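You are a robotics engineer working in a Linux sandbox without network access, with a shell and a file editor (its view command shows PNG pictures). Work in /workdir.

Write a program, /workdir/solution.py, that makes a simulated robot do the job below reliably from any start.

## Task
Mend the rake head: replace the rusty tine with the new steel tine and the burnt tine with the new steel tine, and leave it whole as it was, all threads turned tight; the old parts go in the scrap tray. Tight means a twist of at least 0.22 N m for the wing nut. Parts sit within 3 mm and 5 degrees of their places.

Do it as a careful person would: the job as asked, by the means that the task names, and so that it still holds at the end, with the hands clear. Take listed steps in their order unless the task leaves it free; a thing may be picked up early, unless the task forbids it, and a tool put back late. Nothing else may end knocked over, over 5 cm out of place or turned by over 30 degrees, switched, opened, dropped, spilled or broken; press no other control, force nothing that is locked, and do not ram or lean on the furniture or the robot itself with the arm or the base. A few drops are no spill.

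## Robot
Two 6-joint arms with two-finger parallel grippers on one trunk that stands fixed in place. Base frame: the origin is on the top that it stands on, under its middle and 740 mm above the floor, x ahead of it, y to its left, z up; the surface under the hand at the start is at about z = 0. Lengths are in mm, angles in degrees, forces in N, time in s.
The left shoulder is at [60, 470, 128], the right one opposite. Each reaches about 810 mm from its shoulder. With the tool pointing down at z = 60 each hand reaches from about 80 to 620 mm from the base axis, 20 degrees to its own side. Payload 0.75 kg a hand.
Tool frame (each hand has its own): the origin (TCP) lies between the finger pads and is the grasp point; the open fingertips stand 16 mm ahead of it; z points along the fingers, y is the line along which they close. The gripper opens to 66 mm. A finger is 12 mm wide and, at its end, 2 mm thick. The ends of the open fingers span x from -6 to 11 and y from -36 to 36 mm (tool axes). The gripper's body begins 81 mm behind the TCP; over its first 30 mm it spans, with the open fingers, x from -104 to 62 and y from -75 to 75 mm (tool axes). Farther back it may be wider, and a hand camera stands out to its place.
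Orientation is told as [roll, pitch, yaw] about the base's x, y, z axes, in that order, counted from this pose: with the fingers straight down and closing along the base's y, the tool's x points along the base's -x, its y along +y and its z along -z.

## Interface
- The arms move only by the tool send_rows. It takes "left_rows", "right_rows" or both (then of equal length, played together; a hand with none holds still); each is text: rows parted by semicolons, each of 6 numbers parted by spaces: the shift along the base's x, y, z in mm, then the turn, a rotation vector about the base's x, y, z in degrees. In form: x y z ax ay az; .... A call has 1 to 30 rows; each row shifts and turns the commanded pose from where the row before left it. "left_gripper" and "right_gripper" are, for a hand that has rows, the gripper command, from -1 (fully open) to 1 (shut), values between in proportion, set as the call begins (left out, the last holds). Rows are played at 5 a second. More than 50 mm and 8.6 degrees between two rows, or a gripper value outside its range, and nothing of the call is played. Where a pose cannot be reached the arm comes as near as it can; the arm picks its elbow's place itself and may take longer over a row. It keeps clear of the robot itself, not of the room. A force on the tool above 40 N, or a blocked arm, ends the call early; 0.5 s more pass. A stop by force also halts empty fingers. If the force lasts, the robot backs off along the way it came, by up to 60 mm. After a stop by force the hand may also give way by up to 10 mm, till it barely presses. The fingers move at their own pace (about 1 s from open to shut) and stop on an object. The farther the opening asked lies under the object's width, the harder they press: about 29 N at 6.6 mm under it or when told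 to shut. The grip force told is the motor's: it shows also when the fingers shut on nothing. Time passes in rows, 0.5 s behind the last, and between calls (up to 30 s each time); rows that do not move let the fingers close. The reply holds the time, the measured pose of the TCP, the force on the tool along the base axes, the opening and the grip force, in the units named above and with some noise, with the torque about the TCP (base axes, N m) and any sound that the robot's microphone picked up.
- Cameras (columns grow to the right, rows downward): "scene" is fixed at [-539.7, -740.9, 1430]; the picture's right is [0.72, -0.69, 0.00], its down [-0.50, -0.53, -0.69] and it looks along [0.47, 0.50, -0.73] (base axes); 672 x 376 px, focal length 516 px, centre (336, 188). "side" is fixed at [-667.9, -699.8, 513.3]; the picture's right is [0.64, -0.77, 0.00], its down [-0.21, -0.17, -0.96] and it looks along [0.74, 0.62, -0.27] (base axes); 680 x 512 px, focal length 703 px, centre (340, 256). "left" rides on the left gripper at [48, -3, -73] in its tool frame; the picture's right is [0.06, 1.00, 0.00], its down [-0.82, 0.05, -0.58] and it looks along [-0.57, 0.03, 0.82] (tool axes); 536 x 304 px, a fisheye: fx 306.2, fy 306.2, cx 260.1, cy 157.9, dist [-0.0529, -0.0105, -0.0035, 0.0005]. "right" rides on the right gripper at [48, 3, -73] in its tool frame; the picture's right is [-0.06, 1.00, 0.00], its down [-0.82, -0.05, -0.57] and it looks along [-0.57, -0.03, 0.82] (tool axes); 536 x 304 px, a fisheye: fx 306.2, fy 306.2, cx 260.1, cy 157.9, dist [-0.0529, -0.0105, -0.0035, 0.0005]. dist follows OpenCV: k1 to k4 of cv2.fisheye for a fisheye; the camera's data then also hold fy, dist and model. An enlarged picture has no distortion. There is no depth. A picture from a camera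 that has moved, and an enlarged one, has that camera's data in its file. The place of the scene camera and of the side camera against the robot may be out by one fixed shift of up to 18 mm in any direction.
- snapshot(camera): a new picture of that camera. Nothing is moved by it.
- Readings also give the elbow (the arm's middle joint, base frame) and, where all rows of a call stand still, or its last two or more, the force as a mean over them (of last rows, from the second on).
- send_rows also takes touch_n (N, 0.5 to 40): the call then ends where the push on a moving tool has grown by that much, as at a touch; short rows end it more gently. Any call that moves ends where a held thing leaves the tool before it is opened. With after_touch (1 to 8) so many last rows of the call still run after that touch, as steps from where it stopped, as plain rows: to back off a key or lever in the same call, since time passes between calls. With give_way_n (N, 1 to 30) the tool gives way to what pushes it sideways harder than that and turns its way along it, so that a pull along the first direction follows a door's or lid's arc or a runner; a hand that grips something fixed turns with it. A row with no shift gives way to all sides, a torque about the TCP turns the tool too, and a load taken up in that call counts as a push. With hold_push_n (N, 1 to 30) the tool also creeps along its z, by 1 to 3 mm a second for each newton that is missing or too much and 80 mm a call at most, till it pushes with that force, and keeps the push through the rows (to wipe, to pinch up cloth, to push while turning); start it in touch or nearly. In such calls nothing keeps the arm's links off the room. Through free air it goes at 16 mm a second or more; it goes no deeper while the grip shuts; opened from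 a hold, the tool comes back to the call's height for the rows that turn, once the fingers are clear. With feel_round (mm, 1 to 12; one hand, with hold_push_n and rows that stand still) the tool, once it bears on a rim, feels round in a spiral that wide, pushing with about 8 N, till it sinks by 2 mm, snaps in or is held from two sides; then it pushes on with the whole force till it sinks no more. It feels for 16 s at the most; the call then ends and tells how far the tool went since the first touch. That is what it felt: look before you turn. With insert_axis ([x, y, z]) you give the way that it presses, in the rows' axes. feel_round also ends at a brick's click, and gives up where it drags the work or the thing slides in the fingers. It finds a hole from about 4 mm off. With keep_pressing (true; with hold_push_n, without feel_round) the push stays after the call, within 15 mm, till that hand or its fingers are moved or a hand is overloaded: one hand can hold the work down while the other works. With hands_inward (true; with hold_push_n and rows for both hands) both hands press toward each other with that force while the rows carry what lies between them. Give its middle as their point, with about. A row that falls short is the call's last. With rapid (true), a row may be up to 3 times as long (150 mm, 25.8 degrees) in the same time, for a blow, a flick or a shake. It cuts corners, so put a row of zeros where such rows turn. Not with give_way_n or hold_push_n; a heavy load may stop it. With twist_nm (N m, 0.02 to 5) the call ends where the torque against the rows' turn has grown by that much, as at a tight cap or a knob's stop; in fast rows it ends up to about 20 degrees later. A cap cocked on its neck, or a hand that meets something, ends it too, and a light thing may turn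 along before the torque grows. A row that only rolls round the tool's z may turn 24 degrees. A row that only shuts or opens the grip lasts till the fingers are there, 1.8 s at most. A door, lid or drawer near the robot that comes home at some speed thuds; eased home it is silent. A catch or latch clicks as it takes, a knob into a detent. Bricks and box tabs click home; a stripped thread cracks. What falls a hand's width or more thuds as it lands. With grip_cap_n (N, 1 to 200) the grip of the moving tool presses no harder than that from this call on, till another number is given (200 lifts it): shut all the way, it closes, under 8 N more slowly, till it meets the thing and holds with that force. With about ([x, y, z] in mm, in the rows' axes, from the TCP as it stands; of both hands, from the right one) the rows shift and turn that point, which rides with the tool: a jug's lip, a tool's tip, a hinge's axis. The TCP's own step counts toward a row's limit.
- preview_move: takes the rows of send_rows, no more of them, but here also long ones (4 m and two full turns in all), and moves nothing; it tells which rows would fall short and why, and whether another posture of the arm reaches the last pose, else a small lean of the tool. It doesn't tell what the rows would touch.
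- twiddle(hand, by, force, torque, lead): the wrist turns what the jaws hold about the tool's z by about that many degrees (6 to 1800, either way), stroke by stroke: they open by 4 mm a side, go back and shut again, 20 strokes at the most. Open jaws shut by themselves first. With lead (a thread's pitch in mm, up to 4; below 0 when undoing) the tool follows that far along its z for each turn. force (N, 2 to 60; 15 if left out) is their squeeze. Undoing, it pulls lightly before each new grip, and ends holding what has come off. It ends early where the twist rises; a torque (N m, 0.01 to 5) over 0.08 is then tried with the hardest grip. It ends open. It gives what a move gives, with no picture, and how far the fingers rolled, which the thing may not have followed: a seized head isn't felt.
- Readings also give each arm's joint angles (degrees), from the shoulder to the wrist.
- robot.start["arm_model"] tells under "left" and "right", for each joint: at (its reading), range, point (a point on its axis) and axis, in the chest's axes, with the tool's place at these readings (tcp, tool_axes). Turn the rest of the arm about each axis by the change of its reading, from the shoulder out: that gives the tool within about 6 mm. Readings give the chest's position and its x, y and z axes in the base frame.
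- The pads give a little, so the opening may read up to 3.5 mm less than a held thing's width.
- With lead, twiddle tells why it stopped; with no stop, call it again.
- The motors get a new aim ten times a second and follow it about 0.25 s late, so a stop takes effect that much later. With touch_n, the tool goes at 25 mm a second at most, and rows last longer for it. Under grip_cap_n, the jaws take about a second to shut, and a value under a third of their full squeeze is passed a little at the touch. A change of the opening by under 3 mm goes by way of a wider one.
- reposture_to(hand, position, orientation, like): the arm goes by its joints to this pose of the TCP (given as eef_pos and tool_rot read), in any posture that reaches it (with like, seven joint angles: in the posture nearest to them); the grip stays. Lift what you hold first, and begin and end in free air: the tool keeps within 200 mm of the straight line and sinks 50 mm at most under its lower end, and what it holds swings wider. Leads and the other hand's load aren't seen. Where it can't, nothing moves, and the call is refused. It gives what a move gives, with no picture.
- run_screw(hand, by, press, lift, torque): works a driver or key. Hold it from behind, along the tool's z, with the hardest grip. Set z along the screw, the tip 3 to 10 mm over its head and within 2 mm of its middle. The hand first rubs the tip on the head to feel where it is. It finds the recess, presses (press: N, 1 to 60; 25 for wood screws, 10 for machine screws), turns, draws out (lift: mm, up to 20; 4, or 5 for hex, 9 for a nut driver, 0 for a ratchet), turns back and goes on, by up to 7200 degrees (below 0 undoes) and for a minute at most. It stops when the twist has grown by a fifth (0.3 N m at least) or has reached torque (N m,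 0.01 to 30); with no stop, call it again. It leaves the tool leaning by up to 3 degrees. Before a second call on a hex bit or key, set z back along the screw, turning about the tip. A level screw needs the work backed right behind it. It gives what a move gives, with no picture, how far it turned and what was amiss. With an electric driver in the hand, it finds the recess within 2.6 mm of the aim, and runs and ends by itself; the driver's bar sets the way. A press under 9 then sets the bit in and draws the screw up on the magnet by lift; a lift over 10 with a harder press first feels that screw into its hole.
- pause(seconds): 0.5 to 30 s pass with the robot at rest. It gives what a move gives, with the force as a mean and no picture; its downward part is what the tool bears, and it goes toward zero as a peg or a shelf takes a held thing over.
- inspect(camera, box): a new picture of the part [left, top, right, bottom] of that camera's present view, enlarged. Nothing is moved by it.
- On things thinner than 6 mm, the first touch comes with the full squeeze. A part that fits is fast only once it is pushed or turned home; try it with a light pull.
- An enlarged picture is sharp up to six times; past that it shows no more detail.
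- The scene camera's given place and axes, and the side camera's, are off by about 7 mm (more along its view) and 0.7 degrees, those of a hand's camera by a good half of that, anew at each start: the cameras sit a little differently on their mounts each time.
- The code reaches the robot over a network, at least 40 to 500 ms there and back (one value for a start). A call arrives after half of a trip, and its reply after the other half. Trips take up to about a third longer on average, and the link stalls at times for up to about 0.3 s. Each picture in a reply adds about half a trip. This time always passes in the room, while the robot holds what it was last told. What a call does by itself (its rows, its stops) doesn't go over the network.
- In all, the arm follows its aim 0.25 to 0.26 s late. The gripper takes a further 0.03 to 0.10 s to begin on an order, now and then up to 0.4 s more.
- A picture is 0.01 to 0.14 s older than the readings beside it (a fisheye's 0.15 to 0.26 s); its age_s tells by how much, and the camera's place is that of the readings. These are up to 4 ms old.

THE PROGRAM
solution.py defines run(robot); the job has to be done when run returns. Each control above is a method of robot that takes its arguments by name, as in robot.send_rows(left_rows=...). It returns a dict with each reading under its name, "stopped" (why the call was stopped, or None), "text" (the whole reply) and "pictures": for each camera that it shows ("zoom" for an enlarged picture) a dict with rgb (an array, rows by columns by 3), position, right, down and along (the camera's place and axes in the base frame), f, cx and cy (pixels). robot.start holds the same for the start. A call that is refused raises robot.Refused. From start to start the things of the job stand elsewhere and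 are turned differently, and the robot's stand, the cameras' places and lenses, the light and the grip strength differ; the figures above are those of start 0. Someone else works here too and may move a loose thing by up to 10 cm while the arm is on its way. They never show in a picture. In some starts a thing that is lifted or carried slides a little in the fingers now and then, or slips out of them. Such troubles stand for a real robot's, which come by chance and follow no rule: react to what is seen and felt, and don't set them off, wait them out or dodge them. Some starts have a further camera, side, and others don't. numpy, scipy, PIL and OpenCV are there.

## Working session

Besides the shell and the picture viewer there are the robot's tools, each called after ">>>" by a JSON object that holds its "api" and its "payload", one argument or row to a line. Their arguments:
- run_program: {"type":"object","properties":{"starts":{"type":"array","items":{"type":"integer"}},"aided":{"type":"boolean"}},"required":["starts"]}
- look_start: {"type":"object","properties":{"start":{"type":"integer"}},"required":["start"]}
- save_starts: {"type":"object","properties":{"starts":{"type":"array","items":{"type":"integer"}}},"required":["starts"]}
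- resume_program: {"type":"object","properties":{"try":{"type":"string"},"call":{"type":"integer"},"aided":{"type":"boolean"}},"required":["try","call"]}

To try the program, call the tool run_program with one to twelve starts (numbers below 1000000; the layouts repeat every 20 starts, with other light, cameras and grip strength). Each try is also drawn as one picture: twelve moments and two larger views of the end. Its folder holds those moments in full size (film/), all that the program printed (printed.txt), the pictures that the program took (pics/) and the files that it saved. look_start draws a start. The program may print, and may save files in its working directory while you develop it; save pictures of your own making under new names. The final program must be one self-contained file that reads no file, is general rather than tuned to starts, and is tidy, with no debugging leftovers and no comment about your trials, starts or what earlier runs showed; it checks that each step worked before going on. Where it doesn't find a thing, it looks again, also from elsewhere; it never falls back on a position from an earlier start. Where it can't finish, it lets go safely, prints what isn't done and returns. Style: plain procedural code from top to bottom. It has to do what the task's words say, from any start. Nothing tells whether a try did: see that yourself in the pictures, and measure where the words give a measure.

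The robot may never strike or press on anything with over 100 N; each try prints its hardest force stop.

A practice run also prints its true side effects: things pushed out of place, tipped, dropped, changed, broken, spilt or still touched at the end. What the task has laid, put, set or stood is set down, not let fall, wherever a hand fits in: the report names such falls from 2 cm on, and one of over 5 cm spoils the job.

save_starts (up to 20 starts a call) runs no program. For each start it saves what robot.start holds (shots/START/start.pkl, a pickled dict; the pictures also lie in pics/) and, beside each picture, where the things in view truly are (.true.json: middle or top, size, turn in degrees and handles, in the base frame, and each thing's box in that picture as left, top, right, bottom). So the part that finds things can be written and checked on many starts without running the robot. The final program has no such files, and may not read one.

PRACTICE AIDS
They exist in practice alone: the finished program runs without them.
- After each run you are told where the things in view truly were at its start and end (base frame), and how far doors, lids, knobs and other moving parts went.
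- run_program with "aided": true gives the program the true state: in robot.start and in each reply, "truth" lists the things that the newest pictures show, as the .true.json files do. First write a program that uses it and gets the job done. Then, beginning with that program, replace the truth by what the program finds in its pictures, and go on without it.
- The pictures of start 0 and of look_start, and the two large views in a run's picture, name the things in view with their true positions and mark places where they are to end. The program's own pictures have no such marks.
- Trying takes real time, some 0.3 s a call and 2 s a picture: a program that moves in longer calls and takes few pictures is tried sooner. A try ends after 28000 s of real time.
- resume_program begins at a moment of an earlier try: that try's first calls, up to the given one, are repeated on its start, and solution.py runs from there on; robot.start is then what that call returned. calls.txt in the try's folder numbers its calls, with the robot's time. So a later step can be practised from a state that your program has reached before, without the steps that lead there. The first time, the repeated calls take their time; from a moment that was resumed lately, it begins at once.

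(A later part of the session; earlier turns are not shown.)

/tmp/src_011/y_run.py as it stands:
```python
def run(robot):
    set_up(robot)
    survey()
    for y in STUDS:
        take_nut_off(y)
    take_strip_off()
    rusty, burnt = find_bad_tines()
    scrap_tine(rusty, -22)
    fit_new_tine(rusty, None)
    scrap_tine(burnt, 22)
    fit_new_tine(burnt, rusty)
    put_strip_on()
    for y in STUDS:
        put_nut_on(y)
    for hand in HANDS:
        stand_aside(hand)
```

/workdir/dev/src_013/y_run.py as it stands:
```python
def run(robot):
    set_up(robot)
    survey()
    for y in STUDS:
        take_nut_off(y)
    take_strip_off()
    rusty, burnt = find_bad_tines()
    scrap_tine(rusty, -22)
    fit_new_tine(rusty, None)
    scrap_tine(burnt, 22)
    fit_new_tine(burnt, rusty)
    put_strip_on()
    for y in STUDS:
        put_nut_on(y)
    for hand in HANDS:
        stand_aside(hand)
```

```bash
cd /workdir; cat src/e_bearings.py src/y_run.py
```

```text
# ---------------------------------------------------------------- getting one's bearings

def side_of(hand):
    return np.sign(ARM[hand]['points'][0][1])


def other(hand):
    return HANDS[1 - HANDS.index(hand)]


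def nearest_hand(point):
    return min(HANDS, key=lambda hand: norm((point - ARM[hand]['points'][0])[:2]))


def on_rake(y, z):
    return apply(pose_of('rake'), (0, y, z))


def pointing_down(position, yaw=0., lean=0.):
    """A pose of the tool; its wrist may lean to the camera's side."""
    return upright(position, yaw) @ frame(rotation=rot((0, -lean, 0)) @ DOWN)


def heading(direction):
    return np.arctan2(direction[1], direction[0]) / RAD


def stand_aside(hand):
    """Takes a hand up to its own side, out of the other's way."""
    goal = pointing_down((260, 340 * side_of(hand), 290))
    if norm(gap(pose_of(hand), goal)[:3]) > 30:
        travel(hand, goal)


def lookouts(hand):
    """Views of the table from one high place after another."""
    for x, y, yaw in ((235, 230, 0), (235, 120, 0), (260, 400, 0), (280, 300, -90), (280, 250, 90), (330, 250, 180)):
        if y < 200:
            stand_aside(other(hand))
        travel(hand, pointing_down((x, y * side_of(hand), 315), yaw * side_of(hand)))
        yield take(hand)


def look_down_on(hand, point, height):
    """A picture from above a point, or from as near to that as the hand gets."""
    stand_aside(other(hand))
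    places = table_grid(height, 20).reshape(-1, 3)
    poses = map(pointing_down, places[norm(places - point + (25, 0, 0)).argsort()])
    travel(hand, next(pose for pose in poses if room_at(hand, pose, ()) > 20 and posture_for(hand, raised(pose, 10)) is not None))
    return look(hand)


def find_rake(view):
    """Finds the whole rake on its stand in a hand's picture, and with it the errors of that hand."""
    before, seen = memory(), search(view, 'stand', STAND, np.arange(-180, 180, 3))
    if seen is not None and 'stand' not in THING:
        note('stand', STAND, None, seen, [50, 50, 0, 0, 0, 20])
        note('rake', RAKE, 'stand', frame(), [.7, .7, .1, 0, 0, .1])
        note('strip', STRIP, 'rake', frame(UP * STRIP_SEAT), [.4, .4, .1, 0, 0, .1])
        for y in STUDS:
            note(('nut', y), NUT, 'rake', frame((0, y, NUT_SEAT)), [0, 0, .3, 0, 0, 0])
    if seen is not None and best_fit(view, ['stand', 'rake', 'strip'], [seen @ frame((0, y, 0)) for y in (0, -16, 16, -32, 32)]):
        return True
    recall(before)
    return False


def find_block(view):
    before, seen = memory(), search(view, 'block', BLOCK, np.arange(-45, 45, 6))
    if seen is not None:
        note('block', BLOCK, None, seen, [50, 50, 0, 0, 0, 90])
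        if best_fit(view, ['block'], [seen @ upright((0, 0, 0), yaw) for yaw in (0, 90, -15, 15, 75, 105)]):
            return True
    recall(before)
    return False


def find_tray(view):
    seen = search(view, 'tray', TRAY, np.arange(-45, 45, 5))
    if seen is not None:
        note('tray', TRAY, None, seen)
    return seen is not None


def find_others(view):
    """Looks for the tray and the block of new tines, as far as they are still missing; returns whether both are known."""
    return all(['tray' in THING or find_tray(view), 'block' in THING or find_block(view)])


def survey():
    """Finds the rake with each hand's camera, and the tray and the block with either."""
    for hand in HANDS:
        view = next((view for view in lookouts(hand) if find_fingers(view) and find_rake(view)), None)
        require(view, 'the %s hand does not see the rake' % hand)
        known = find_others(view)
    for hand in HANDS:
        known = known or any(fit(view, ['stand', 'rake', 'strip']) and find_others(view) for view in lookouts(hand))
    require(known, 'the scrap tray or the new tines are not to be seen')


def views_round(point):
    """Pictures of a point, of what is before and behind it, and then of the whole table."""
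    nearest = nearest_hand(point)
    for ahead in (-40, -165, 85):
        yield look_down_on(nearest, point + (ahead, 0, 0), 290)
    for hand in (nearest, other(nearest)):
        for view in lookouts(hand):
            fit(view, ['stand', 'rake'])
            yield view


def lying_matches(view, form, tint, last):
    """Score and pose of what looks like a lying part in a picture, near to where it was last.

    What is far from there counts for less, and so does a place that was tried before.
    """
    length, spread = np.ptp(form['hull'], axis=0).max(), [3, 3, 3, 3, 3, 6]
    places = [place for place, long, wide in oddities(view, tint)
              if .45 < long / length < 1.6 and 5.5 < wide < 34 and 0 < place[0, 3] < 600]
    for place in sorted(places, key=lambda place: norm((place[:3, 3] - last)[:2]))[:4]:
        closer = take(view['hand'], place[:3, 3], int(length) + 30)
        pose = spot(closer, form, [place @ rest for rest in form['rests']], spread, enough=.62)
        if pose is not None:
            score, pose = pinpoint(closer, form, pose, spread, -1)
            tries = sum(norm(pose[:3, 3] - find) < 25 for find in WORLD['finds'])
            yield score - .07 * tries - norm((place[:3, 3] - last)[:2]) / 4000, pose


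def find_again(name, tint, seats):
    """Finds a lost nut or tine: in the seat (carrier, poses, floor) that it was over, or lying somewhere."""
    form, last, matches = THING[name]['shape'], pose_of(name)[:3, 3], []
    grip(66, *HANDS)
    for on, poses, floor in seats:
        place = (pose_of(on) @ poses[0])[:3, 3]
        if norm((place - last)[:2]) < 20:
            hand = nearest_hand(place)
            look_down_on(hand, place, 235)
            view = take(hand, place)
            pose = spot(view, form, [pose_of(on) @ pose for pose in poses], [2.5, 2.5, 1, 1.5, 1.5, 10], floor)
            if pose is not None:
                seen = inverse(pose_of(on)) @ pose
                return note(name, form, on, upright((*poses[0][:2, 3], seen[2, 3]), yaw_of(seen)))
    for count, view in enumerate(views_round(last)):
        matches += lying_matches(view, form, tint, last)
        if any(score > .54 - .01 * count for score, _ in matches):
            break
    require(matches, 'a part is nowhere to be seen')
    pose = max(matches, key=lambda match: match[0])[1]
    WORLD['finds'].append(pose[:3, 3])
    put(name, None, pose)


# ---------------------------------------------------------------- holding things

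PINCH = np.array([2.8, 0, 11])  # the point of the tool at which the very tips of the fingers hold a thing
LEANS = (0, 25, 45)             # at which a hand may come at a loose part


def opening_of(hand):
    return reading_of(hand, 'gripper_width')


def holds(hand, form):
    return abs(opening_of(hand) - form['grip']) < 2.8 and gripping(hand)


def carried_by(hand):
    return [name for name, thing in THING.items() if thing['on'] == hand and 'grip' in thing['shape']]


def expect(name, seen, complaint):
    """Gives a thing up for lost unless it was seen."""
    if not seen:
        lose(name)
    require(seen, complaint)


def pitch_of(held):
    """The lean of the tool at which a part that it holds like this stands upright."""
    return np.arctan2(-held[0, 2], -held[2, 2]) / RAD


def pitched(pose, height, pitches):
    """A held part's pose, and that pose as it would be after swinging about the line between the jaws."""
    pivot = apply(pose, UP * height)
    return [frame(pivot, rot((0, pitch, 0))) @ frame(-pivot) @ pose for pitch in pitches]


def in_hand(hand, name):
    return inverse(pose_of(hand)) @ pose_of(name)


def carried_to(hand, name, goal):
    """The tool's pose that puts the thing in the hand at a goal."""
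    return goal @ inverse(in_hand(hand, name))


def nearest_pose(hand, poses):
    return min(poses, key=lambda pose: norm(gap(pose_of(hand), pose)[3:]))


def room_at(hand, pose, leave_out):
    """How far a hand and its load would be from all things at a pose."""
    bodies = obstacles(hand, [*leave_out, other(hand) + ' body', other(hand) + ' fingers'])
    return distance_to(bodies, apply(pose, load_of(hand))).min()


def best_pose(hand, poses, leave_out=(), clear=40):
    """Of some poses for the tool, the one with room round it for which the wrist rolls least, or None."""
    ranked = [(min(20, room_at(hand, pose, leave_out)) - abs(angles[5]) / 90, k) for k, pose in enumerate(poses)
              if (angles := posture_for(hand, pose)) is not None and posture_for(hand, backed(pose, clear)) is not None]
    return poses[max(ranked)[1]] if ranked else None


def choose_grasp(hands, name, grasps, opening):
    """The hand and the grasp for a loose part: from the first pair of grasps with room, else the roomiest of all."""
    grip(opening, *hands)
    options = [(hand, grasp) for hand in hands for pair in zip(grasps[::2], grasps[1::2])
               if (grasp := best_pose(hand, pair, [name], 110)) is not None]
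    require(options, 'a part lies out of reach')
    return max(options, key=lambda option: min(5, room_at(*option, [name])))


def parking_place(hand, near):
    """A spot of the table before the rake with room for a part and, higher up, for the hand."""
    bodies = [*obstacles(hand, [other(hand) + ' body', other(hand) + ' fingers']), (inverse(strip_place()), STRIP['boxes'])]
    places = table_grid(0, 15).reshape(-1, 3)
    span = norm((places - ARM[hand]['points'][0])[:, :2])
    places = places[(span > 215) & (span < 470) & (places[:, 0] > 40) & (places[:, 0] < pose_of('stand')[0, 3] - 60)
                    & (np.abs(places[:, 1]) < 400)]
    room = np.minimum(distance_to(bodies, places) - 55, distance_to(bodies, places + UP * 125) - 125).clip(max=0)
    return places[(room - .02 * norm(places - near)).argmax()]


def strip_place():
    """Where the keeper strip is to lie meanwhile: alongside the rake and midway between the arms."""
    stand = pose_of('stand')
    return upright(apply(stand, (-125, inverse(stand)[1, 3], 0)), yaw_of(stand))


# ---------------------------------------------------------------- the job

def laden(hand):
    """Whether the jaws are shut on something thicker than a stud."""
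    return gripping(hand) and opening_of(hand) > 8.5


def lower_and_release(hand):
    """Puts whatever a hand has got hold of in an unknown way down on the table."""
    place = parking_place(hand, pose_of(hand)[:3, 3])
    tool = best_pose(hand, [pointing_down(place + UP * 20, yaw) for yaw in range(0, 360, 30)], clear=110)
    require(tool is not None, 'there is no room to put a part down')
    travel(hand, raised(tool, 110))
    move({hand: tool}, speed=5, touch_n=15)
    grip(66, hand)


def back_off(hand):
    if pose_of(hand)[2, 3] < 185:
        lift(35, hand, speed=7)
    rise_clear(hand)


def regain_footing():
    """After a trouble: notes what has left the jaws, lets go of what is not being carried, and backs off."""
    for hand in HANDS:
        unsettle(hand, 2)
    if 'left end' in THING:
        if all(holds(hand, STRIP_END) for hand in HANDS):
            return
        note('strip', STRIP, None, carried_strip())
        lose('strip')
        for hand in HANDS:
            if holds(hand, STRIP_END):
                move({hand: raised(pose_of(hand), STRIP_GRIP - pose_of(hand)[2, 3])}, speed=5, touch_n=12)
        let_go_of_strip()
    for hand in HANDS:
        for name in carried_by(hand):
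            if laden(hand):
                back_off(hand)
            if not holds(hand, THING[name]['shape']):
                if laden(hand):
                    lower_and_release(hand)
                lose(name)
        if not carried_by(hand):
            grip(np.clip(opening_of(hand) + 16, TINE_OPEN, 66), hand)
            back_off(hand)


def attempt(step, *arguments):
    """Runs a step; after a trouble it is taken up again from the state that things are in then."""
    for tries in range(8):
        try:
            if tries:
                regain_footing()
            return step(*arguments)
        except Exception as trouble:
            complaint = str(trouble)
            print('trouble:', complaint)
    raise RuntimeError(complaint)


def empty_hands():
    regain_footing()
    if 'left end' in THING:
        lay_strip_down()
    for hand in HANDS:
        for name in carried_by(hand):
            (park_nut if THING[name]['shape'] is NUT else lay_tine_aside)(hand, name)


def withdraw():
    grip(66, *HANDS)
    for hand in HANDS:
        stand_aside(hand)


def mend(to_do):
    """Does the job, and strikes each of its stages off the list when that is done."""
    attempt(survey)
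    for y in STUDS:
        attempt(take_nut_off, y)
    attempt(take_strip_off)
    rusty, burnt = attempt(find_bad_tines)
    hand = nearest_hand(pose_of('block')[:3, 3])

    attempt(scrap_tine, 'rusty tine', 22)
    attempt(fit_tine, hand, 'first new tine', rusty)
    to_do.pop(0)

    attempt(scrap_tine, 'burnt tine', -22)
    if lean_at(hand, burnt) <= 14:
        attempt(fit_tine, hand, 'second new tine', burnt)
    else:  # the hand at the block is too far from this hole, so the other one passes the first tine on
        attempt(fit_tine, other(hand), 'first new tine', burnt)
        attempt(fit_tine, hand, 'second new tine', rusty)
    to_do.pop(0)

    attempt(put_strip_on)
    to_do.pop(0)
    for y in STUDS:
        attempt(put_nut_on, y)
    to_do.pop(0)


def run(robot):
    to_do = ['replacing the rusty tine', 'replacing the burnt tine', 'putting the keeper strip back', 'tightening the wing nuts']
    set_up(robot)
    with suppress(RuntimeError):
        mend(to_do)
    with suppress(RuntimeError):
        attempt(empty_hands)
    with suppress(RuntimeError):
        attempt(withdraw)
    print('Not done: %s.' % ', '.join(to_do) if to_do else 'The rake head is mended.')
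```

```bash
cd /workdir; cat src/f_nuts.py
```

```text
# ---------------------------------------------------------------- the wing nuts

NUT_OPEN = 54   # the opening that clears the wings
NUT_GRIP = 21   # the TCP's height over the nut's foot
WING_TIPS = 14  # their height over it
THREAD = 8.4    # how far a nut rises before it is off the thread


def nut_grasps(nut):
    """The tool's poses with the jaws at a nut's wing tips, those most nearly along its axis first."""
    pose = pose_of(nut)
    place, point = apply(pose, UP * WING_TIPS), UP * (NUT_GRIP - WING_TIPS)
    if tilt_of(pose) > 45:
        place[2], point = apply(pose, NUT['contour'][:, :3])[:, 2].min() + 8, PINCH
    grasps = [pointing_down(place + UP * lean / 16, yaw_of(pose) + flip, lean) @ frame(-point)
              for lean in (LEANS if whereabouts(nut) == 'table' else [0]) for flip in (0, 180)]
    return sorted(grasps, key=lambda grasp: grasp[:3, 2] @ pose[:3, 2])


def nearest_nut_grasp(hand, nut, height=0):
    return backed(nearest_pose(hand, nut_grasps(nut)), height)


def nut_height(nut):
    return (inverse(pose_of('rake')) @ pose_of(nut))[2, 3] - NUT_SEAT


def see_nut(view, nut):
    """Finds a nut near its noted place, at any heading; on its stud it also tells the filter where the rake is."""
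    start = pose_of(nut)
    guesses = [upright(start[:3, 3], yaw) @ frame(rotation=start[:3, :3]) for yaw in range(0, 180, 30)]
    if whereabouts(nut) != 'rake':
        return see(view, nut, guesses, [2.5, 2.5, 2, 3, 3, 10])
    pose = spot(view, NUT, guesses, [2.5, 2.5, 1.5, 0, 0, 10])
    if pose is not None:
        confirm(view, nut, (0, 0, 0), pose[:3, 3], 1.5)
        THING[nut]['pose'] = THING[nut]['pose'] @ upright((0, 0, 0), yaw_of(pose) - yaw_of(start))
    return pose is not None


def see_held_nut(view, nut):
    hand = view['hand']
    guesses = [pose_of(hand) @ pose for pose in pitched(THING[nut]['pose'], WING_TIPS, (0, 15, -15, 30, -30, 45, -45))]
    require(holds(hand, NUT) and see(view, nut, guesses, [2, .7, 2.5, 2, 6, 6]), 'a wing nut does not show in the jaws')


def find_nut(nut):
    if whereabouts(nut) == 'lost':
        poses = [upright((0, nut[1], NUT_SEAT + height), yaw) for height in (8, 4, 0) for yaw in range(0, 180, 30)]
        find_again(nut, STEEL, [('rake', poses, -1)])
        loosen(nut, [0, 0, 1, 0, 0, 0])


def reach_round_nut(hand, nut, grasp):
    """Brings the open jaws from above to either side of a nut's wing tips."""
    stand_aside(other(hand))
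    travel(hand, backed(grasp, 45), **jaws(NUT_OPEN, hand))
    expect(nut, see_nut(look(hand), nut), 'a wing nut is not where it was')
    settle({hand: nearest_nut_grasp(hand, nut, 28)}, tolerance=1.5)
    require(not move({hand: nearest_nut_grasp(hand, nut, 1)}, speed=7, free=True), 'a hand met something at a wing nut')
    centre_on_nut(hand, nut)


def centre_on_nut(hand, nut):
    loosen('rake', [.3, .3, .05, 0, 0, .05])
    expect(nut, see_nut(look(hand), nut), 'a wing nut does not show between the jaws')
    settle({hand: nearest_nut_grasp(hand, nut)}, tolerance=.7)


def wrist_roll(hand, angles=None):
    """The last joint's angle, counted anticlockwise from above."""
    angles = ARM[hand]['angles'] if angles is None else angles
    return angles[5] * np.sign(kinematics(hand, angles)[1][5, 5])


def rolled_most_nearly(hand, poses, degrees):
    rolls = [(abs(wrist_roll(hand, angles) - degrees), k) for k, pose in enumerate(poses)
             if (angles := posture_for(hand, pose)) is not None]
    require(rolls, 'a stud is out of reach')
    return poses[min(rolls)[1]]


def reach_round_stud(hand, nut, way):
    """Brings the open jaws round a nut on its stud, with the wrist wound up for turning it that way."""
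    reach_round_nut(hand, nut, rolled_most_nearly(hand, nut_grasps(nut), -60 * way))


def stroke(hand, nut, way, **options):
    """Grips a nut and turns it as far as the wrist's quarter turn that way; returns why that stopped early, or None."""
    send({hand: [relaxed(hand)]})
    before = wrist_roll(hand)
    stopped = roll(hand, way * max(90 - way * before, 5), 0, **options)
    turned = (wrist_roll(hand) - before) * (opening_of(hand) > 30)
    rise = np.clip(PITCH * turned / 360, -max(nut_height(nut), 0), max(THREAD + 1 - nut_height(nut), 0))
    THING[nut]['pose'] = THING[nut]['pose'] @ upright(UP * rise, turned)
    loosen(nut, [0, 0, .15 if way > 0 else .4, 0, 0, 0])
    return stopped


def swing_back(hand, nut, way, look_again):
    """Opens the jaws, turns them back by half a turn if the wrist allows that, and centres them on the nut anew.

    Jaws that have slipped off the wing tips come down on the nut afresh.
    """
    if not holds(hand, NUT):
        grip(NUT_OPEN, hand)
        lift(35, hand)
        return reach_round_stud(hand, nut, way)
    roll(hand, -way * 180 * (way * wrist_roll(hand) > 20), NUT_OPEN)
    if look_again:
        centre_on_nut(hand, nut)
    else:
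        settle({hand: nearest_nut_grasp(hand, nut)}, tolerance=1.8)


def unscrew(hand, nut):
    """Turns a nut off its stud and lifts it clear."""
    reach_round_stud(hand, nut, 1)
    risen = nut_height(nut)
    for count in range(1, 30):
        before = nut_height(nut)
        stroke(hand, nut, 1)
        risen += nut_height(nut) - before
        if holds(hand, NUT) and (risen > THREAD or nut_height(nut) > THREAD + .8) and lift_nut(hand, nut):
            return
        swing_back(hand, nut, 1, count in (1, 4, 8) or risen > THREAD - .7)
    require(False, 'a wing nut does not come off')


def lift_nut(hand, nut):
    """Pulls lightly at a nut and lifts it if it is off the thread; else leaves the hand where it was."""
    start, pull = pose_of(hand), 3 + press_depth(hand)
    lift(pull, hand, speed=3)
    if pose_of(hand)[2, 3] - start[2, 3] < .4 * pull:
        move({hand: start}, speed=5)
        return False
    note(nut, NUT, hand, frame(UP * NUT_GRIP, DOWN))
    move({hand: raised(start, 32)}, speed=8)
    see_held_nut(look(hand), nut)
    return True


def standing_pose(nut, place, yaw):
    """The tool's pose that sets the nut in it on the table, as nearly upright as the hand may lean there."""
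    held = THING[nut]['pose']
    tool = pointing_down((0, 0, 0), yaw, np.clip(pitch_of(held), -32, 45))
    points = apply(tool @ held, NUT['contour'][:, :3])
    return frame(place - [*(tool @ held)[:2, 3], points[:, 2].min()]) @ tool


def park_nut(hand, nut):
    """Stands the nut in the hand on the table."""
    stand_aside(other(hand))
    place = parking_place(hand, on_rake(nut[1], 0))
    tool = best_pose(hand, [standing_pose(nut, place, yaw) for yaw in range(0, 360, 30)])
    require(tool is not None, 'there is no room to put a wing nut down')
    travel(hand, raised(tool, 40))
    see_held_nut(look(hand), nut)
    tool = standing_pose(nut, place, yaw_of(tool))
    settle({hand: raised(tool, 14)}, tolerance=2)
    set_down({hand: tool})
    require(holds(hand, NUT), 'a wing nut has left the jaws')
    grip(NUT_OPEN, hand)
    put(nut, None, upright(pose_of(nut)[:3, 3] * [1, 1, 0], yaw_of(pose_of(nut))))
    lift(40, hand)
    expect(nut, see_nut(look(hand), nut) and tilt_of(pose_of(nut)) < 15, 'a wing nut does not stand where it was put')


def pick_up_nut(hands, nut):
    """Takes a loose nut, with the first of these hands if that can be."""
    hand, grasp = choose_grasp(hands, nut, nut_grasps(nut), NUT_OPEN)
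    reach_round_nut(hand, nut, grasp)
    held = inverse(nearest_nut_grasp(hand, nut)) @ pose_of(nut)
    grip(0, hand)
    expect(nut, holds(hand, NUT), 'the jaws missed a wing nut')
    note(nut, NUT, hand, held)
    move({hand: backed(pose_of(hand), 45)})
    see_held_nut(look(hand), nut)


def take_nut_off(y):
    hand, nut = nearest_hand(on_rake(y, 0)), ('nut', y)
    find_nut(nut)
    if whereabouts(nut) == 'rake':
        unscrew(hand, nut)
    elif whereabouts(nut) == 'table':
        pick_up_nut([hand, other(hand)], nut)
    park_nut(whereabouts(nut), nut)


def slip_nut_over(hand, nut, y):
    """Brings the nut in the hand over a stud, lowers it onto the start of the thread and lets go."""
    above = on_rake(y, STUD_TOP + 24 + NUT_GRIP)
    stand_aside(other(hand))
    travel(hand, rolled_most_nearly(hand, [pointing_down(above, yaw) for yaw in range(0, 360, 15)], 90))
    see_held_nut(look(hand), nut)
    yaw, beside = yaw_of(pose_of(nut)), -13 * pose_of(hand)[:3, 0] * [1, 1, 0]
    at = lambda height, shift=0: {hand: carried_to(hand, nut, upright(on_rake(y, STUD_TOP + height) + shift, yaw))}
    foot = lambda: in_hand(hand, nut)[:3, 3]
    settle(at(10, beside), foot(), 2)
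    view = look(hand)
    see_held_nut(view, nut)
    require(anchor(view, 'rake', STUD, (0, y, STUD_TOP), NUT_SEAT), 'a stud does not show')
    settle(at(9), foot(), 1.5)
    settle(at(4.5), foot(), .5)
    feel_down(plumb(at(-5)), [hand])
    for degrees in (-30, 30, 0):
        see_held_nut(look(hand), nut)
        offset = pose_of(nut)[:3, 3] - on_rake(y, STUD_TOP)
        if offset[2] < -3 and norm(offset[:2]) < 3.5 and tilt_of(pose_of(nut)) < 10:
            grip(NUT_OPEN, hand)
            seated = upright((0, y, NUT_SEAT + 8), yaw_of(pose_of(nut)) - yaw_of(pose_of('rake')))
            return note(nut, NUT, 'rake', seated, [0, 0, 1, 0, 0, 0])
        roll(hand, degrees, 0)
    require(False, 'a wing nut does not go onto its stud')


def twist_of(hand):
    return reading_of(hand, 'wrist_torque')[2]


def tighten(hand, idle):
    """Turns on by small steps while the twist rises; returns whether it came safely over what the task asks."""
    twists = [0]
    while holds(hand, NUT) and np.mean(twists[-2:]) < .31 and max(.02 * len(twists) - .05, max(twists) - .12) < max(twists[-2:]):
        roll(hand, -3, 0)
        twists.append(twist_of(hand) - idle)
    fingers_clear = pose_of(hand)[2, 3] > on_rake(0, NUT_SEAT)[2] + 17
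    return fingers_clear and max(twists) > .27


def run_down(hand, nut):
    """Turns a nut down its stud and tightens it; returns whether it came tight."""
    idle, near = [.1], False  # the twists that the wrist's own friction gives
    for count in range(1, 26):
        near = near or nut_height(nut) < 1.7
        care = dict(pace=8, twist_nm=.13) if near else dict(twist_nm=.3)
        stopped = stroke(hand, nut, -1, press=(press_depth(hand) + 2) * (nut_height(nut) > 6.5), **care)
        if stopped and tighten(hand, np.median(idle)):
            return True
        if stopped or not holds(hand, NUT):
            near = True
        elif not near:
            idle.append(twist_of(hand))
        swing_back(hand, nut, -1, count % 3 == 1 or near)
    return False


def sits_true(nut):
    """Whether a nut is held by both wing tips and nearly along the fingers."""
    held = THING[nut]['pose']
    return tilt_of(held) > 165 and abs(held[1, 2]) < .08 and held[2, 3] > NUT_GRIP - 3.5


def put_nut_on(y):
    hand, nut = nearest_hand(on_rake(y, 0)), ('nut', y)
    find_nut(nut)
    if whereabouts(nut) == 'table':
        pick_up_nut([hand, other(hand)], nut)
    if whereabouts(nut) in HANDS and not (whereabouts(nut) == hand and sits_true(nut)):
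        park_nut(whereabouts(nut), nut)
        pick_up_nut([hand], nut)
    if whereabouts(nut) == hand:
        slip_nut_over(hand, nut, y)
        centre_on_nut(hand, nut)
    else:
        reach_round_stud(hand, nut, -1)
    tight = run_down(hand, nut)
    grip(NUT_OPEN, hand)
    lift(35, hand)
    expect(nut, see_nut(look(hand), nut), 'a wing nut does not show on its stud')
    stuck = nut_height(nut) > 3.5
    if stuck:
        unscrew(hand, nut)
    require(tight and not stuck, 'a wing nut did not come tight on its stud')
```

```bash
cd /workdir; cat src/g_strip.py src/h_tines.py
```

```text
# ---------------------------------------------------------------- the keeper strip, which both hands carry by its ends

STRIP_OPEN = 46
STRIP_GRIP = 20  # the TCP's height over the strip's underside
END_HOLE = STUDS[-1]


def strip_grasps(pose, half=END_HOLE):
    """Each tool's pose at its end hole of a strip at this pose, with the camera looking inward."""
    return {hand: pointing_down(apply(pose, (0, half * side_of(hand), STRIP_GRIP)), yaw_of(pose) - 90 * side_of(hand))
            for hand in HANDS}


def strip_at(pose):
    """Each tool's pose with which the carried strip is at this pose."""
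    grasps = strip_grasps(pose, norm(gap(pose_of('left end'), pose_of('right end'))[:3]) / 2)
    return {hand: grasps[hand] @ frame(UP * STRIP_GRIP - in_hand(hand, hand + ' end')[:3, 3]) for hand in HANDS}


def carried_strip():
    """The level pose of the carried strip."""
    left, right = (pose_of(hand + ' end')[:3, 3] for hand in HANDS)
    return upright((left + right) / 2, heading(left - right) - 90)


def strip_level(height):
    """The pose right above or below the carried strip at a height of the rake."""
    return raised(carried_strip(), on_rake(0, height)[2] - carried_strip()[2, 3])


def see_strip(hand):
    """Finds a hand's end of the strip: by its edges, and by its end hole or the stud in that."""
    y = END_HOLE * side_of(hand)
    if whereabouts('strip') == 'rake':
        view = look(hand)
        return strip_on_rake(view) and anchor(view, 'rake', STUD, (0, y, STUD_TOP), NUT_SEAT)
    view = look(hand, needed=['strip'])
    return view['good'] and anchor(view, 'strip', STRIP_HOLE, (0, y, STRIP_HEIGHT))


def strip_on_rake(view):
    points = apply(pose_of('rake'), [(x, y, NUT_SEAT) for x in (-9, 9) for y in range(-195, 196, 5)])
    return share_in(view, GREEN, points[norm(points - view['pose'][:3, 3]).argsort()[:50]]) > .7


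def find_strip():
    """Finds the lost strip, on the rake or on the table."""
    last = pose_of('strip')[:3, 3]
    if strip_on_rake(look_down_on('left', on_rake(100, 0), 250)):
        return note('strip', STRIP, 'rake', frame(UP * STRIP_SEAT), [.5, .5, .1, 0, 0, .15])
    for view in views_round(last):
        before, seen = memory(), search(view, 'strip', STRIP, np.arange(-60, 61, 2))
        if seen is not None:
            note('strip', STRIP, None, seen, [50, 50, 0, 0, 0, 20])
            if best_fit(view, ['strip'], [seen @ frame((0, y, 0)) for y in (0, -16, 16, -32, 32)]):
                return
        recall(before)
    require(False, 'the keeper strip is nowhere to be seen')


def see_held_strip(hand):
    """Finds anew how a hand holds its end of the strip; returns the picture."""
    loosen(hand + ' end', [.3, 1.5, 1.5, 1.5, .7, .5])
    view = look(hand, needed=[hand + ' end'])
    seen = anchor(view, hand + ' end', STRIP_HOLE, (0, 0, STRIP_HEIGHT)) or view['good']
    require(holds(hand, STRIP_END) and seen, 'the keeper strip does not show in the jaws')
    return view


def pick_up_strip():
    if whereabouts('strip') == 'lost':
        find_strip()
    loosen('strip', [.5, .5, 0, 0, 0, .15] if whereabouts('strip') == 'rake' else [2, 2, 0, 0, 0, 1])
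    for hand in HANDS:
        travel(hand, raised(strip_grasps(pose_of('strip'))[hand], 45), **jaws(STRIP_OPEN, hand))
        expect('strip', see_strip(hand), 'the keeper strip is not where it was')
    settle(strip_grasps(raised(pose_of('strip'), 26)), tolerance=1.5)
    require(not move(strip_grasps(pose_of('strip')), speed=7, free=True), 'a hand met something at the keeper strip')
    expect('strip', all([see_strip(hand) for hand in HANDS]), 'the keeper strip is not between the jaws')
    settle(strip_grasps(pose_of('strip')))
    grip(0, *HANDS)
    expect('strip', all(holds(hand, STRIP_END) for hand in HANDS), 'the jaws missed the keeper strip')
    for hand in HANDS:
        end = pose_of('strip') @ upright((0, END_HOLE * side_of(hand), 0), 90 + 90 * side_of(hand))
        note(hand + ' end', STRIP_END, hand, inverse(pose_of(hand)) @ end, [1, 1, 1, 0, 0, 0])
    lose('strip')
    require(not lift(42, *HANDS, speed=4), 'the keeper strip does not come up')
    for hand in HANDS:
        see_held_strip(hand)


def carry_strip(*poses):
    """Carries the strip through some level poses, turning it by small steps."""
    stops = [carried_strip()]
    for pose in poses:
        start, step = stops[-1], gap(stops[-1], pose)
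        count = int(abs(step[5]) / 5) + 1
        stops += [upright(start[:3, 3] + step[:3] * f, yaw_of(start) + step[5] * f) for f in np.arange(1, count + 1) / count]
    require(not move(*map(strip_at, stops[1:]), speed=16), 'the keeper strip was stopped on its way')


def let_go_of_strip():
    grip(STRIP_OPEN, *HANDS)
    for hand in HANDS:
        del THING[hand + ' end']
    lift(45, *HANDS)


def raise_strip():
    """Lifts the carried strip straight up till it is higher than the studs."""
    for _ in range(3):
        if min(pose_of(hand + ' end')[2, 3] for hand in HANDS) < on_rake(0, STUD_TOP + 6)[2]:
            require(not move(strip_at(strip_level(STUD_TOP + 14)), speed=7), 'the keeper strip does not come up')


def lay_strip_down():
    place = strip_place()
    raise_strip()
    carry_strip(raised(place, STUD_TOP + 14), raised(place, 25))
    for hand in HANDS:
        see_held_strip(hand)
    set_down(strip_at(place))
    require(all(holds(hand, STRIP_END) for hand in HANDS), 'the keeper strip has left the jaws')
    note('strip', STRIP, None, place, [3, 3, 0, 0, 0, 1])
    let_go_of_strip()
    expect('strip', all([see_strip(hand) for hand in HANDS]), 'the keeper strip does not lie where it was put')


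def take_strip_off():
    if 'left end' not in THING:
        pick_up_strip()
    lay_strip_down()


def thread_strip():
    """Lowers the strip over the studs, one end first, which then guides the other; returns whether it got down."""
    first = min(HANDS, key=press_depth)
    goals = strip_at(pose_of('rake') @ frame(UP * (STUD_TOP - 5)))
    if not feel_down({hand: raised(goal, 13 * (hand != first)) for hand, goal in goals.items()}, [first]):
        return False
    for height in (STUD_TOP - 6, STUD_TOP - 15, STRIP_SEAT + 2.5):
        if not feel_down(strip_at(strip_level(height)), HANDS):
            return False
    move({hand: raised(pose_of(hand), -press_depth(hand) - 1.5) for hand in HANDS}, speed=3)
    for hand in HANDS:
        see_held_strip(hand)
    offsets = np.array([pose_of(hand + ' end')[:3, 3] - on_rake(END_HOLE * side_of(hand), STRIP_SEAT) for hand in HANDS])
    return offsets[:, 2].max() < 4 and norm(offsets[:, :2]).max() < 6


def put_strip_on():
    if 'left end' not in THING:
        pick_up_strip()
    over = lambda x, height: pose_of('rake') @ frame((x, 0, STUD_TOP + height))
    raise_strip()
    carry_strip(over(-45, 14))
    loosen('rake', [.4, .4, .05, 0, 0, .08])
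    for hand in HANDS:
        anchor(see_held_strip(hand), 'rake', STUD, (0, END_HOLE * side_of(hand), STUD_TOP), STRIP_SEAT)
    carry_strip(over(0, 12))
    for hand in HANDS:
        see_held_strip(hand)
    settle(strip_at(over(0, 7)), UP * STRIP_GRIP)
    require(thread_strip(), 'the keeper strip does not go over the studs')
    note('strip', STRIP, 'rake', frame(UP * STRIP_SEAT), [.5, .5, .1, 0, 0, .15])
    let_go_of_strip()
    expect('strip', all([see_strip(hand) for hand in HANDS]), 'the keeper strip does not lie on the tines')


# ---------------------------------------------------------------- the tines

TINE_OPEN = 28
TINE_RISE = TINE_LENGTH - HEAD_HEIGHT  # how far a seated tine rises before its tip is out
NECK = 5                               # how far below its top a tine is held
BLOCK_HEADS = [(x, y, 127) for x in (-25, 25) for y in (-28, 28)]
BLOCK_TOP = 72


def tine_yaw(hand):
    """The heading with the fingers on either side of the row of studs, and the camera toward the shoulder."""
    return yaw_of(pose_of('rake')) - 90 * side_of(hand)


def tine_grasp(hand, head, lean):
    return pointing_down(head - UP * (5.5 - lean / 16), tine_yaw(hand), lean) @ frame(-PINCH)


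def lean_at(hand, y):
    """The least lean with which a hand reaches high enough to draw a tine through a hole of the rake."""
    top = on_rake(y, STRIP_SEAT + TINE_RISE + 16)
    return next((lean for lean in range(0, 46, 2) if posture_for(hand, tine_grasp(hand, top, lean)) is not None), 90)


def head_colours():
    """The colour of each tine's head, from the picture that sees it from most nearly above."""
    best = {y: (0, None) for y in TINE_HOLES}
    disc = np.array([[(x, y, 0) for x in range(-3, 4)] for y in range(-3, 4)])
    for hand in HANDS:
        view = look_down_on(hand, on_rake(100 * side_of(hand), 0), 250)
        for y in TINE_HOLES:
            pixels = project(view, on_rake(y, STRIP_SEAT) + disc)
            steepness = unit(view['pose'][:3, 3] - on_rake(y, STRIP_SEAT))[2]
            if (pixels > 0).all() and (pixels < view['size'] - 1).all() and steepness > best[y][0]:
                best[y] = steepness, np.median(sample(view['rgb'], pixels), (0, 1))
    return {y: colour for y, (_, colour) in best.items() if colour is not None}


def find_bad_tines():
    """Notes the rusty tine and the burnt one; returns their holes."""
    colours = head_colours()
    brightness = {y: colour.mean() for y, colour in colours.items()}
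    redness = {y: chroma(colour) @ (1, -1) for y, colour in colours.items()}
    burnt = min(colours, key=brightness.get)
    rusty = max((y for y in colours if y != burnt), key=redness.get)
    require(brightness[burnt] < .7 * np.median(list(brightness.values()))
            and redness[rusty] > np.median(list(redness.values())) + .25, 'the bad tines cannot be told from the good')
    note('rusty tine', TINE, 'rake', frame((0, rusty, STRIP_SEAT)))
    note('burnt tine', TINE, 'rake', frame((0, burnt, STRIP_SEAT)))
    return rusty, burnt


def see_held_tine(hand, name, floor=-1):
    """Finds how a tine hangs in the jaws; returns the picture. A slant that takes its tip out of view is kept as noted."""
    view, before = take(hand, apply(pose_of(hand), PINCH + UP * 35), 200), THING[name]['pose']
    swings = [*np.arange(-16, 25, 8) - pitch_of(before)] + [0] * int(not -20 < pitch_of(before) < 45)
    guesses = [pose_of(hand) @ pose for pose in pitched(before, -NECK, swings)]
    require(holds(hand, TINE) and see(view, name, guesses, [1.2, .4, 1.8, .8, 2.5, 0], floor, 1), 'a tine does not show in the jaws')
    held = THING[name]['pose']
    if 20 < pitch_of(held) < pitch_of(before):
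        THING[name]['pose'] = pitched(held, -NECK, [pitch_of(before) - pitch_of(held)])[0]
    return view


def see_standing_tine(view, name):
    """A tine may lean in the block; in the rake it stands true and tells the filter where that is."""
    if whereabouts(name) == 'rake':
        return anchor(view, name, TINE, (0, 0, 0), BEAM_TOP - 1)
    return see(view, name, [pose_of(name)], [2, 2, 0, 2.5, 2.5, 0], BLOCK_TOP)


def see_lying_tine(view, name, spread=2.5):
    pose = pose_of(name)
    return see(view, name, [pose @ frame(UP * shift) for shift in (0, -spread * 2, spread * 2)], [spread] * 3 + [3, 3, 0])


def find_tine(name):
    if whereabouts(name) == 'lost':
        seats = [('rake', [frame((0, y, STRIP_SEAT))], BEAM_TOP - 1) for y in TINE_HOLES]
        seats += [('block', [frame(head)], BLOCK_TOP) for head in BLOCK_HEADS]
        find_again(name, {'rusty tine': RUST, 'burnt tine': SOOT}.get(name, STEEL), seats)


def choose_new_tine(hand, name):
    """Notes one of the tines that stand in the block."""
    loosen('block', [2, 2, 0, 0, 0, 1])
    view = look_down_on(hand, pose_of('block')[:3, 3], 235)
    if view['share'].get('block', 0) < .45:
        require(any(find_block(view) for view in views_round(pose_of('block')[:3, 3])), 'the new tines are not to be seen')
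        view = look_down_on(hand, pose_of('block')[:3, 3], 235)
    pose = spot(view, TINE, [pose_of('block') @ frame(head) for head in BLOCK_HEADS], [2.5, 2.5, 0, 2.5, 2.5, 0], BLOCK_TOP)
    note(name, TINE, 'block', frame() if pose is None else inverse(pose_of('block')) @ pose)
    expect(name, pose is not None, 'there is no new tine in the block')


def draw_tine(hand, name, lean):
    """Grips the head of a standing tine and draws it straight up out of its hole."""
    require(lean < 90, 'a tine is out of reach')
    grasp, in_rake = lambda: tine_grasp(hand, pose_of(name)[:3, 3], lean), whereabouts(name) == 'rake'
    stand_aside(other(hand))
    travel(hand, raised(grasp(), 45), **jaws(TINE_OPEN, hand))
    seen = see_standing_tine(look(hand), name)
    settle({hand: raised(grasp(), 18)}, PINCH, 1.2)
    expect(name, see_standing_tine(look(hand), name) or seen, 'a tine is not where it was')
    require(not move({hand: grasp()}, speed=6, free=True), 'a hand met something at a tine')
    settle({hand: grasp()}, PINCH, .8)
    grip(0, hand)
    expect(name, holds(hand, TINE), 'the jaws missed a tine')
    note(name, TINE, hand, inverse(grasp()) @ upright(pose_of(name)[:3, 3], tine_yaw(hand)))
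    goal = raised(pose_of(hand), TINE_RISE + 14 if in_rake else 55)
    for _ in range(3):
        if pose_of(hand)[2, 3] < goal[2, 3] - 5:
            move({hand: goal}, speed=7)
    require(holds(hand, TINE) and pose_of(hand)[2, 3] > goal[2, 3] - 8, 'a tine does not come out')
    if in_rake:
        loosen('rake', [.5, .5, .05, 0, 0, .1])
        move({hand: frame(pose_of('rake')[:3, 0] * -70) @ goal})


def lying_grasps(name):
    neck, way = apply(pose_of(name), -UP * NECK) + UP, heading(pose_of(name)[:, 2])
    return [pointing_down(neck, way + flip, lean) @ frame(-PINCH) for lean in LEANS for flip in (0, 180)]


def pick_up_tine(hands, name):
    """Takes a lying tine by its head, with the first of these hands if that can be."""
    hand, first = choose_grasp(hands, name, lying_grasps(name), TINE_OPEN)
    grasp = lambda height: backed(nearest_pose(hand, lying_grasps(name)), height)
    stand_aside(other(hand))
    travel(hand, backed(first, 60))
    for height in (24, 7):
        expect(name, see_lying_tine(look(hand), name), 'a tine is not where it lay')
        settle({hand: grasp(height)}, PINCH, 1)
    move({hand: grasp(0)}, speed=3)
    held = inverse(grasp(0)) @ pose_of(name)
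    grip(0, hand)
    expect(name, holds(hand, TINE), 'the jaws missed a tine')
    note(name, TINE, hand, held)
    move({hand: backed(pose_of(hand), 110)}, speed=10)
    see_held_tine(hand, name)


def straighten_tine(hand, name, lean):
    """Pushes a tine's shaft against the side of the beam, till it has turned in the jaws and is upright at this lean."""
    held = THING[name]['pose']
    slant, pivot = np.clip(pitch_of(held) - lean, -35, 35), apply(held, -UP * NECK)
    ways = [[pose_of('rake') @ pointing_down((side * away, y, BEAM_TOP + 38), 90 - 90 * side * np.sign(slant), lean + more) @ frame(-pivot)
             for away, more in ((115, slant), (25, slant), (22, 0), (60, 0))] for y in (100, -100, 60, -60) for side in (-1, 1)]
    ways = [way for way in ways if all(posture_for(hand, raised(pose, 20)) is not None for pose in way)]
    start = best_pose(hand, [way[0] for way in ways])
    require(start is not None, 'there is no way to set a tine straight')
    travel(hand, start)
    move(*[{hand: pose} for pose in next(way for way in ways if way[0] is start)[1:]], speed=7)
    THING[name]['pose'] = pitched(held, -NECK, [lean - pitch_of(held)])[0]
    lift(50, hand)
    see_held_tine(hand, name)


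def arc_down(name, place):
    """The upright tool's poses in which a tine, its tip on a surface, turns in the jaws till it lies along a place's x."""
    held, length = THING[name]['pose'], TINE_LENGTH - NECK
    way = -1 if pitch_of(held) < -10 else 1
    return [place @ frame((length * np.sin(slant) - 52 * way, 0, length * np.cos(slant)), DOWN) @ frame(-apply(held, -UP * NECK))
            for slant in np.linspace(np.clip(pitch_of(held), -86, 86), 86 * way, 9) * RAD]


def bring_tine_over(hand, name, places, leave_out=()):
    """Takes the tine in the hand to the best of some places for laying it down; returns that and a picture from there."""
    ends = [raised(arc_down(name, place)[-1], 110) for place in places]
    end = best_pose(hand, ends, leave_out)
    require(end is not None, 'there is no way to lay a tine down')
    place = next(place for place, pose in zip(places, ends) if pose is end)
    travel(hand, raised(arc_down(name, place)[0], 55))
    view = look(hand)
    see_held_tine(hand, name)
    return place, view


def lay_tine_down(hand, name, place):
    """Stands the tine's tip on the surface, lowers its head and lets go; returns a picture from above."""
    arc = arc_down(name, place)
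    require(not move({hand: raised(arc[0], 12)}, free=True), 'a tine was stopped on its way')
    move({hand: raised(arc[0], -press_depth(hand))}, speed=3)
    offset = np.clip(pose_of(hand)[2, 3] - arc[0][2, 3], -4, 6) - 1
    move(*[{hand: raised(pose, offset)} for pose in arc[1:]], speed=7)
    require(holds(hand, TINE), 'a tine has left the jaws')
    head = apply(pose_of(name), -UP * NECK)
    way = np.sign((head - place[:3, 3]) @ place[:3, 0])
    grip(TINE_OPEN, hand)
    put(name, None, frame((*head[:2], place[2, 3] + 6.7), place[:3, :3] @ rot((0, 87.5 * way, 0))) @ frame(UP * NECK))
    lift(60, hand)
    return look_down_on(hand, place[:3, 3], 200)


def lay_tine_aside(hand, name):
    place = parking_place(hand, np.array([100., 0, 0]))
    place = bring_tine_over(hand, name, [upright(place, yaw) for yaw in (90, -90)])[0]
    expect(name, see_lying_tine(lay_tine_down(hand, name, place), name, 4), 'a tine does not lie where it was put')


def fetch_tine(hand, name, lean):
    """Gets a tine into a hand from wherever it is."""
    if whereabouts(name) in ('rake', 'block'):
        draw_tine(hand, name, lean_at(hand, THING[name]['pose'][1, 3]) if whereabouts(name) == 'rake' else lean)
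    if whereabouts(name) == 'table':
        pick_up_tine([hand, other(hand)], name)
    if whereabouts(name) == other(hand) or abs(pitch_of(THING[name]['pose'])) > 100:
        lay_tine_aside(whereabouts(name), name)
        pick_up_tine([hand], name)


def see_tray():
    """Finds the tray anew; if it is not where it was thought to be, a second look from right above it follows."""
    for _ in range(2):
        before = pose_of('tray')[:3, 3]
        require(any(map(find_tray, views_round(before))), 'the scrap tray is not to be seen')
        if norm(pose_of('tray')[:3, 3] - before) < 15:
            break


def tray_in_place(view, least):
    rim = [(x, y, 16) for x in range(-64, 65, 4) for y in range(-68, 69, 4) if max(abs(x), abs(y) - 4) > 52]
    return share_in(view, RED, apply(pose_of('tray'), rim)) > least


def in_tray(name):
    ends = apply(inverse(pose_of('tray')) @ pose_of(name), [(0, 0, 0), (0, 0, -TINE_LENGTH)])
    return whereabouts(name) in ('table', 'tray') and np.abs(ends[:, :2]).max() < 80 and ends[:, 2].max() < 30


def scrap_tine(name, aside):
    """Lays an old tine in the scrap tray, so far aside from its middle."""
    see_tray()
    find_tine(name)
    if not in_tray(name):
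        hand = nearest_hand(pose_of('tray')[:3, 3])
        fetch_tine(hand, name, 0)
        see_held_tine(hand, name)
        places = [pose_of('tray') @ upright((aside, 0, TRAY_FLOOR), yaw) for yaw in (90, -90)]
        place, view = bring_tine_over(hand, name, places, ['tray'])
        require(tray_in_place(view, .84), 'the scrap tray is not where it was')
        view = lay_tine_down(hand, name, place)
        expect(name, tray_in_place(view, .7) and see_lying_tine(view, name, 4) and in_tray(name), 'an old tine does not lie in the tray')
    put(name, 'tray', pose_of(name))


def insert_tine(hand, name, y):
    """Threads the tine in the hand through a hole of the rake, seats it and lets go."""
    at = lambda x, rise: {hand: carried_to(hand, name, upright(apply(pose_of('rake'), (x, y, STRIP_SEAT + rise)), tine_yaw(hand)))}
    tip = lambda: apply(THING[name]['pose'], -UP * TINE_LENGTH)
    swung = lambda held: abs(pitch_of(THING[name]['pose']) - pitch_of(held))
    stand_aside(other(hand))
    if pitch_of(THING[name]['pose']) > 22 or posture_for(hand, at(0, TINE_RISE + 13)[hand]) is None:
        straighten_tine(hand, name, lean_at(hand, y) + 2)
    travel(hand, at(-55, TINE_RISE + 13)[hand])
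    for _ in range(5):
        require(not move(at(-11, TINE_RISE + 12), free=True), 'a new tine was stopped on its way')
        look(hand)
        before = THING[name]['pose']
        view = see_held_tine(hand, name)
        if swung(before) > 3:
            continue
        require(anchor(view, 'rake', BEAM_HOLE, (0, y, BEAM_TOP)), 'the empty hole does not show')
        settle(at(0, TINE_RISE + 5), tip(), .6)
        move(plumb(at(0, TINE_RISE - 9 - press_depth(hand))), speed=3)
        before, sunk = THING[name]['pose'], apply(pose_of(hand), tip()) - on_rake(y, BEAM_TOP)
        see_held_tine(hand, name, BEAM_TOP)
        if sunk[2] < -5 and norm(sunk[:2]) < 4 and swung(before) < 15:
            THING[name]['pose'] = before
            break
        lift(25, hand, speed=6)
    else:
        require(False, 'a new tine does not go into its hole')
    move(at(0, -press_depth(hand)), speed=7)
    require(holds(hand, TINE) and pose_of(name)[2, 3] < on_rake(y, STRIP_SEAT + 8)[2], 'a new tine does not go home')
    grip(TINE_OPEN, hand)
    note(name, TINE, 'rake', frame((0, y, STRIP_SEAT)))
    lift(45, hand)
    expect(name, see_standing_tine(look(hand), name), 'a new tine does not show in its hole')


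def fit_tine(hand, name, y):
    """Puts a new tine into a hole of the rake."""
    if name not in THING:
        choose_new_tine(hand, name)
    find_tine(name)
    if whereabouts(name) != 'rake' or THING[name]['pose'][1, 3] != y:
        fetch_tine(hand, name, lean_at(hand, y))
        insert_tine(hand, name, y)
```

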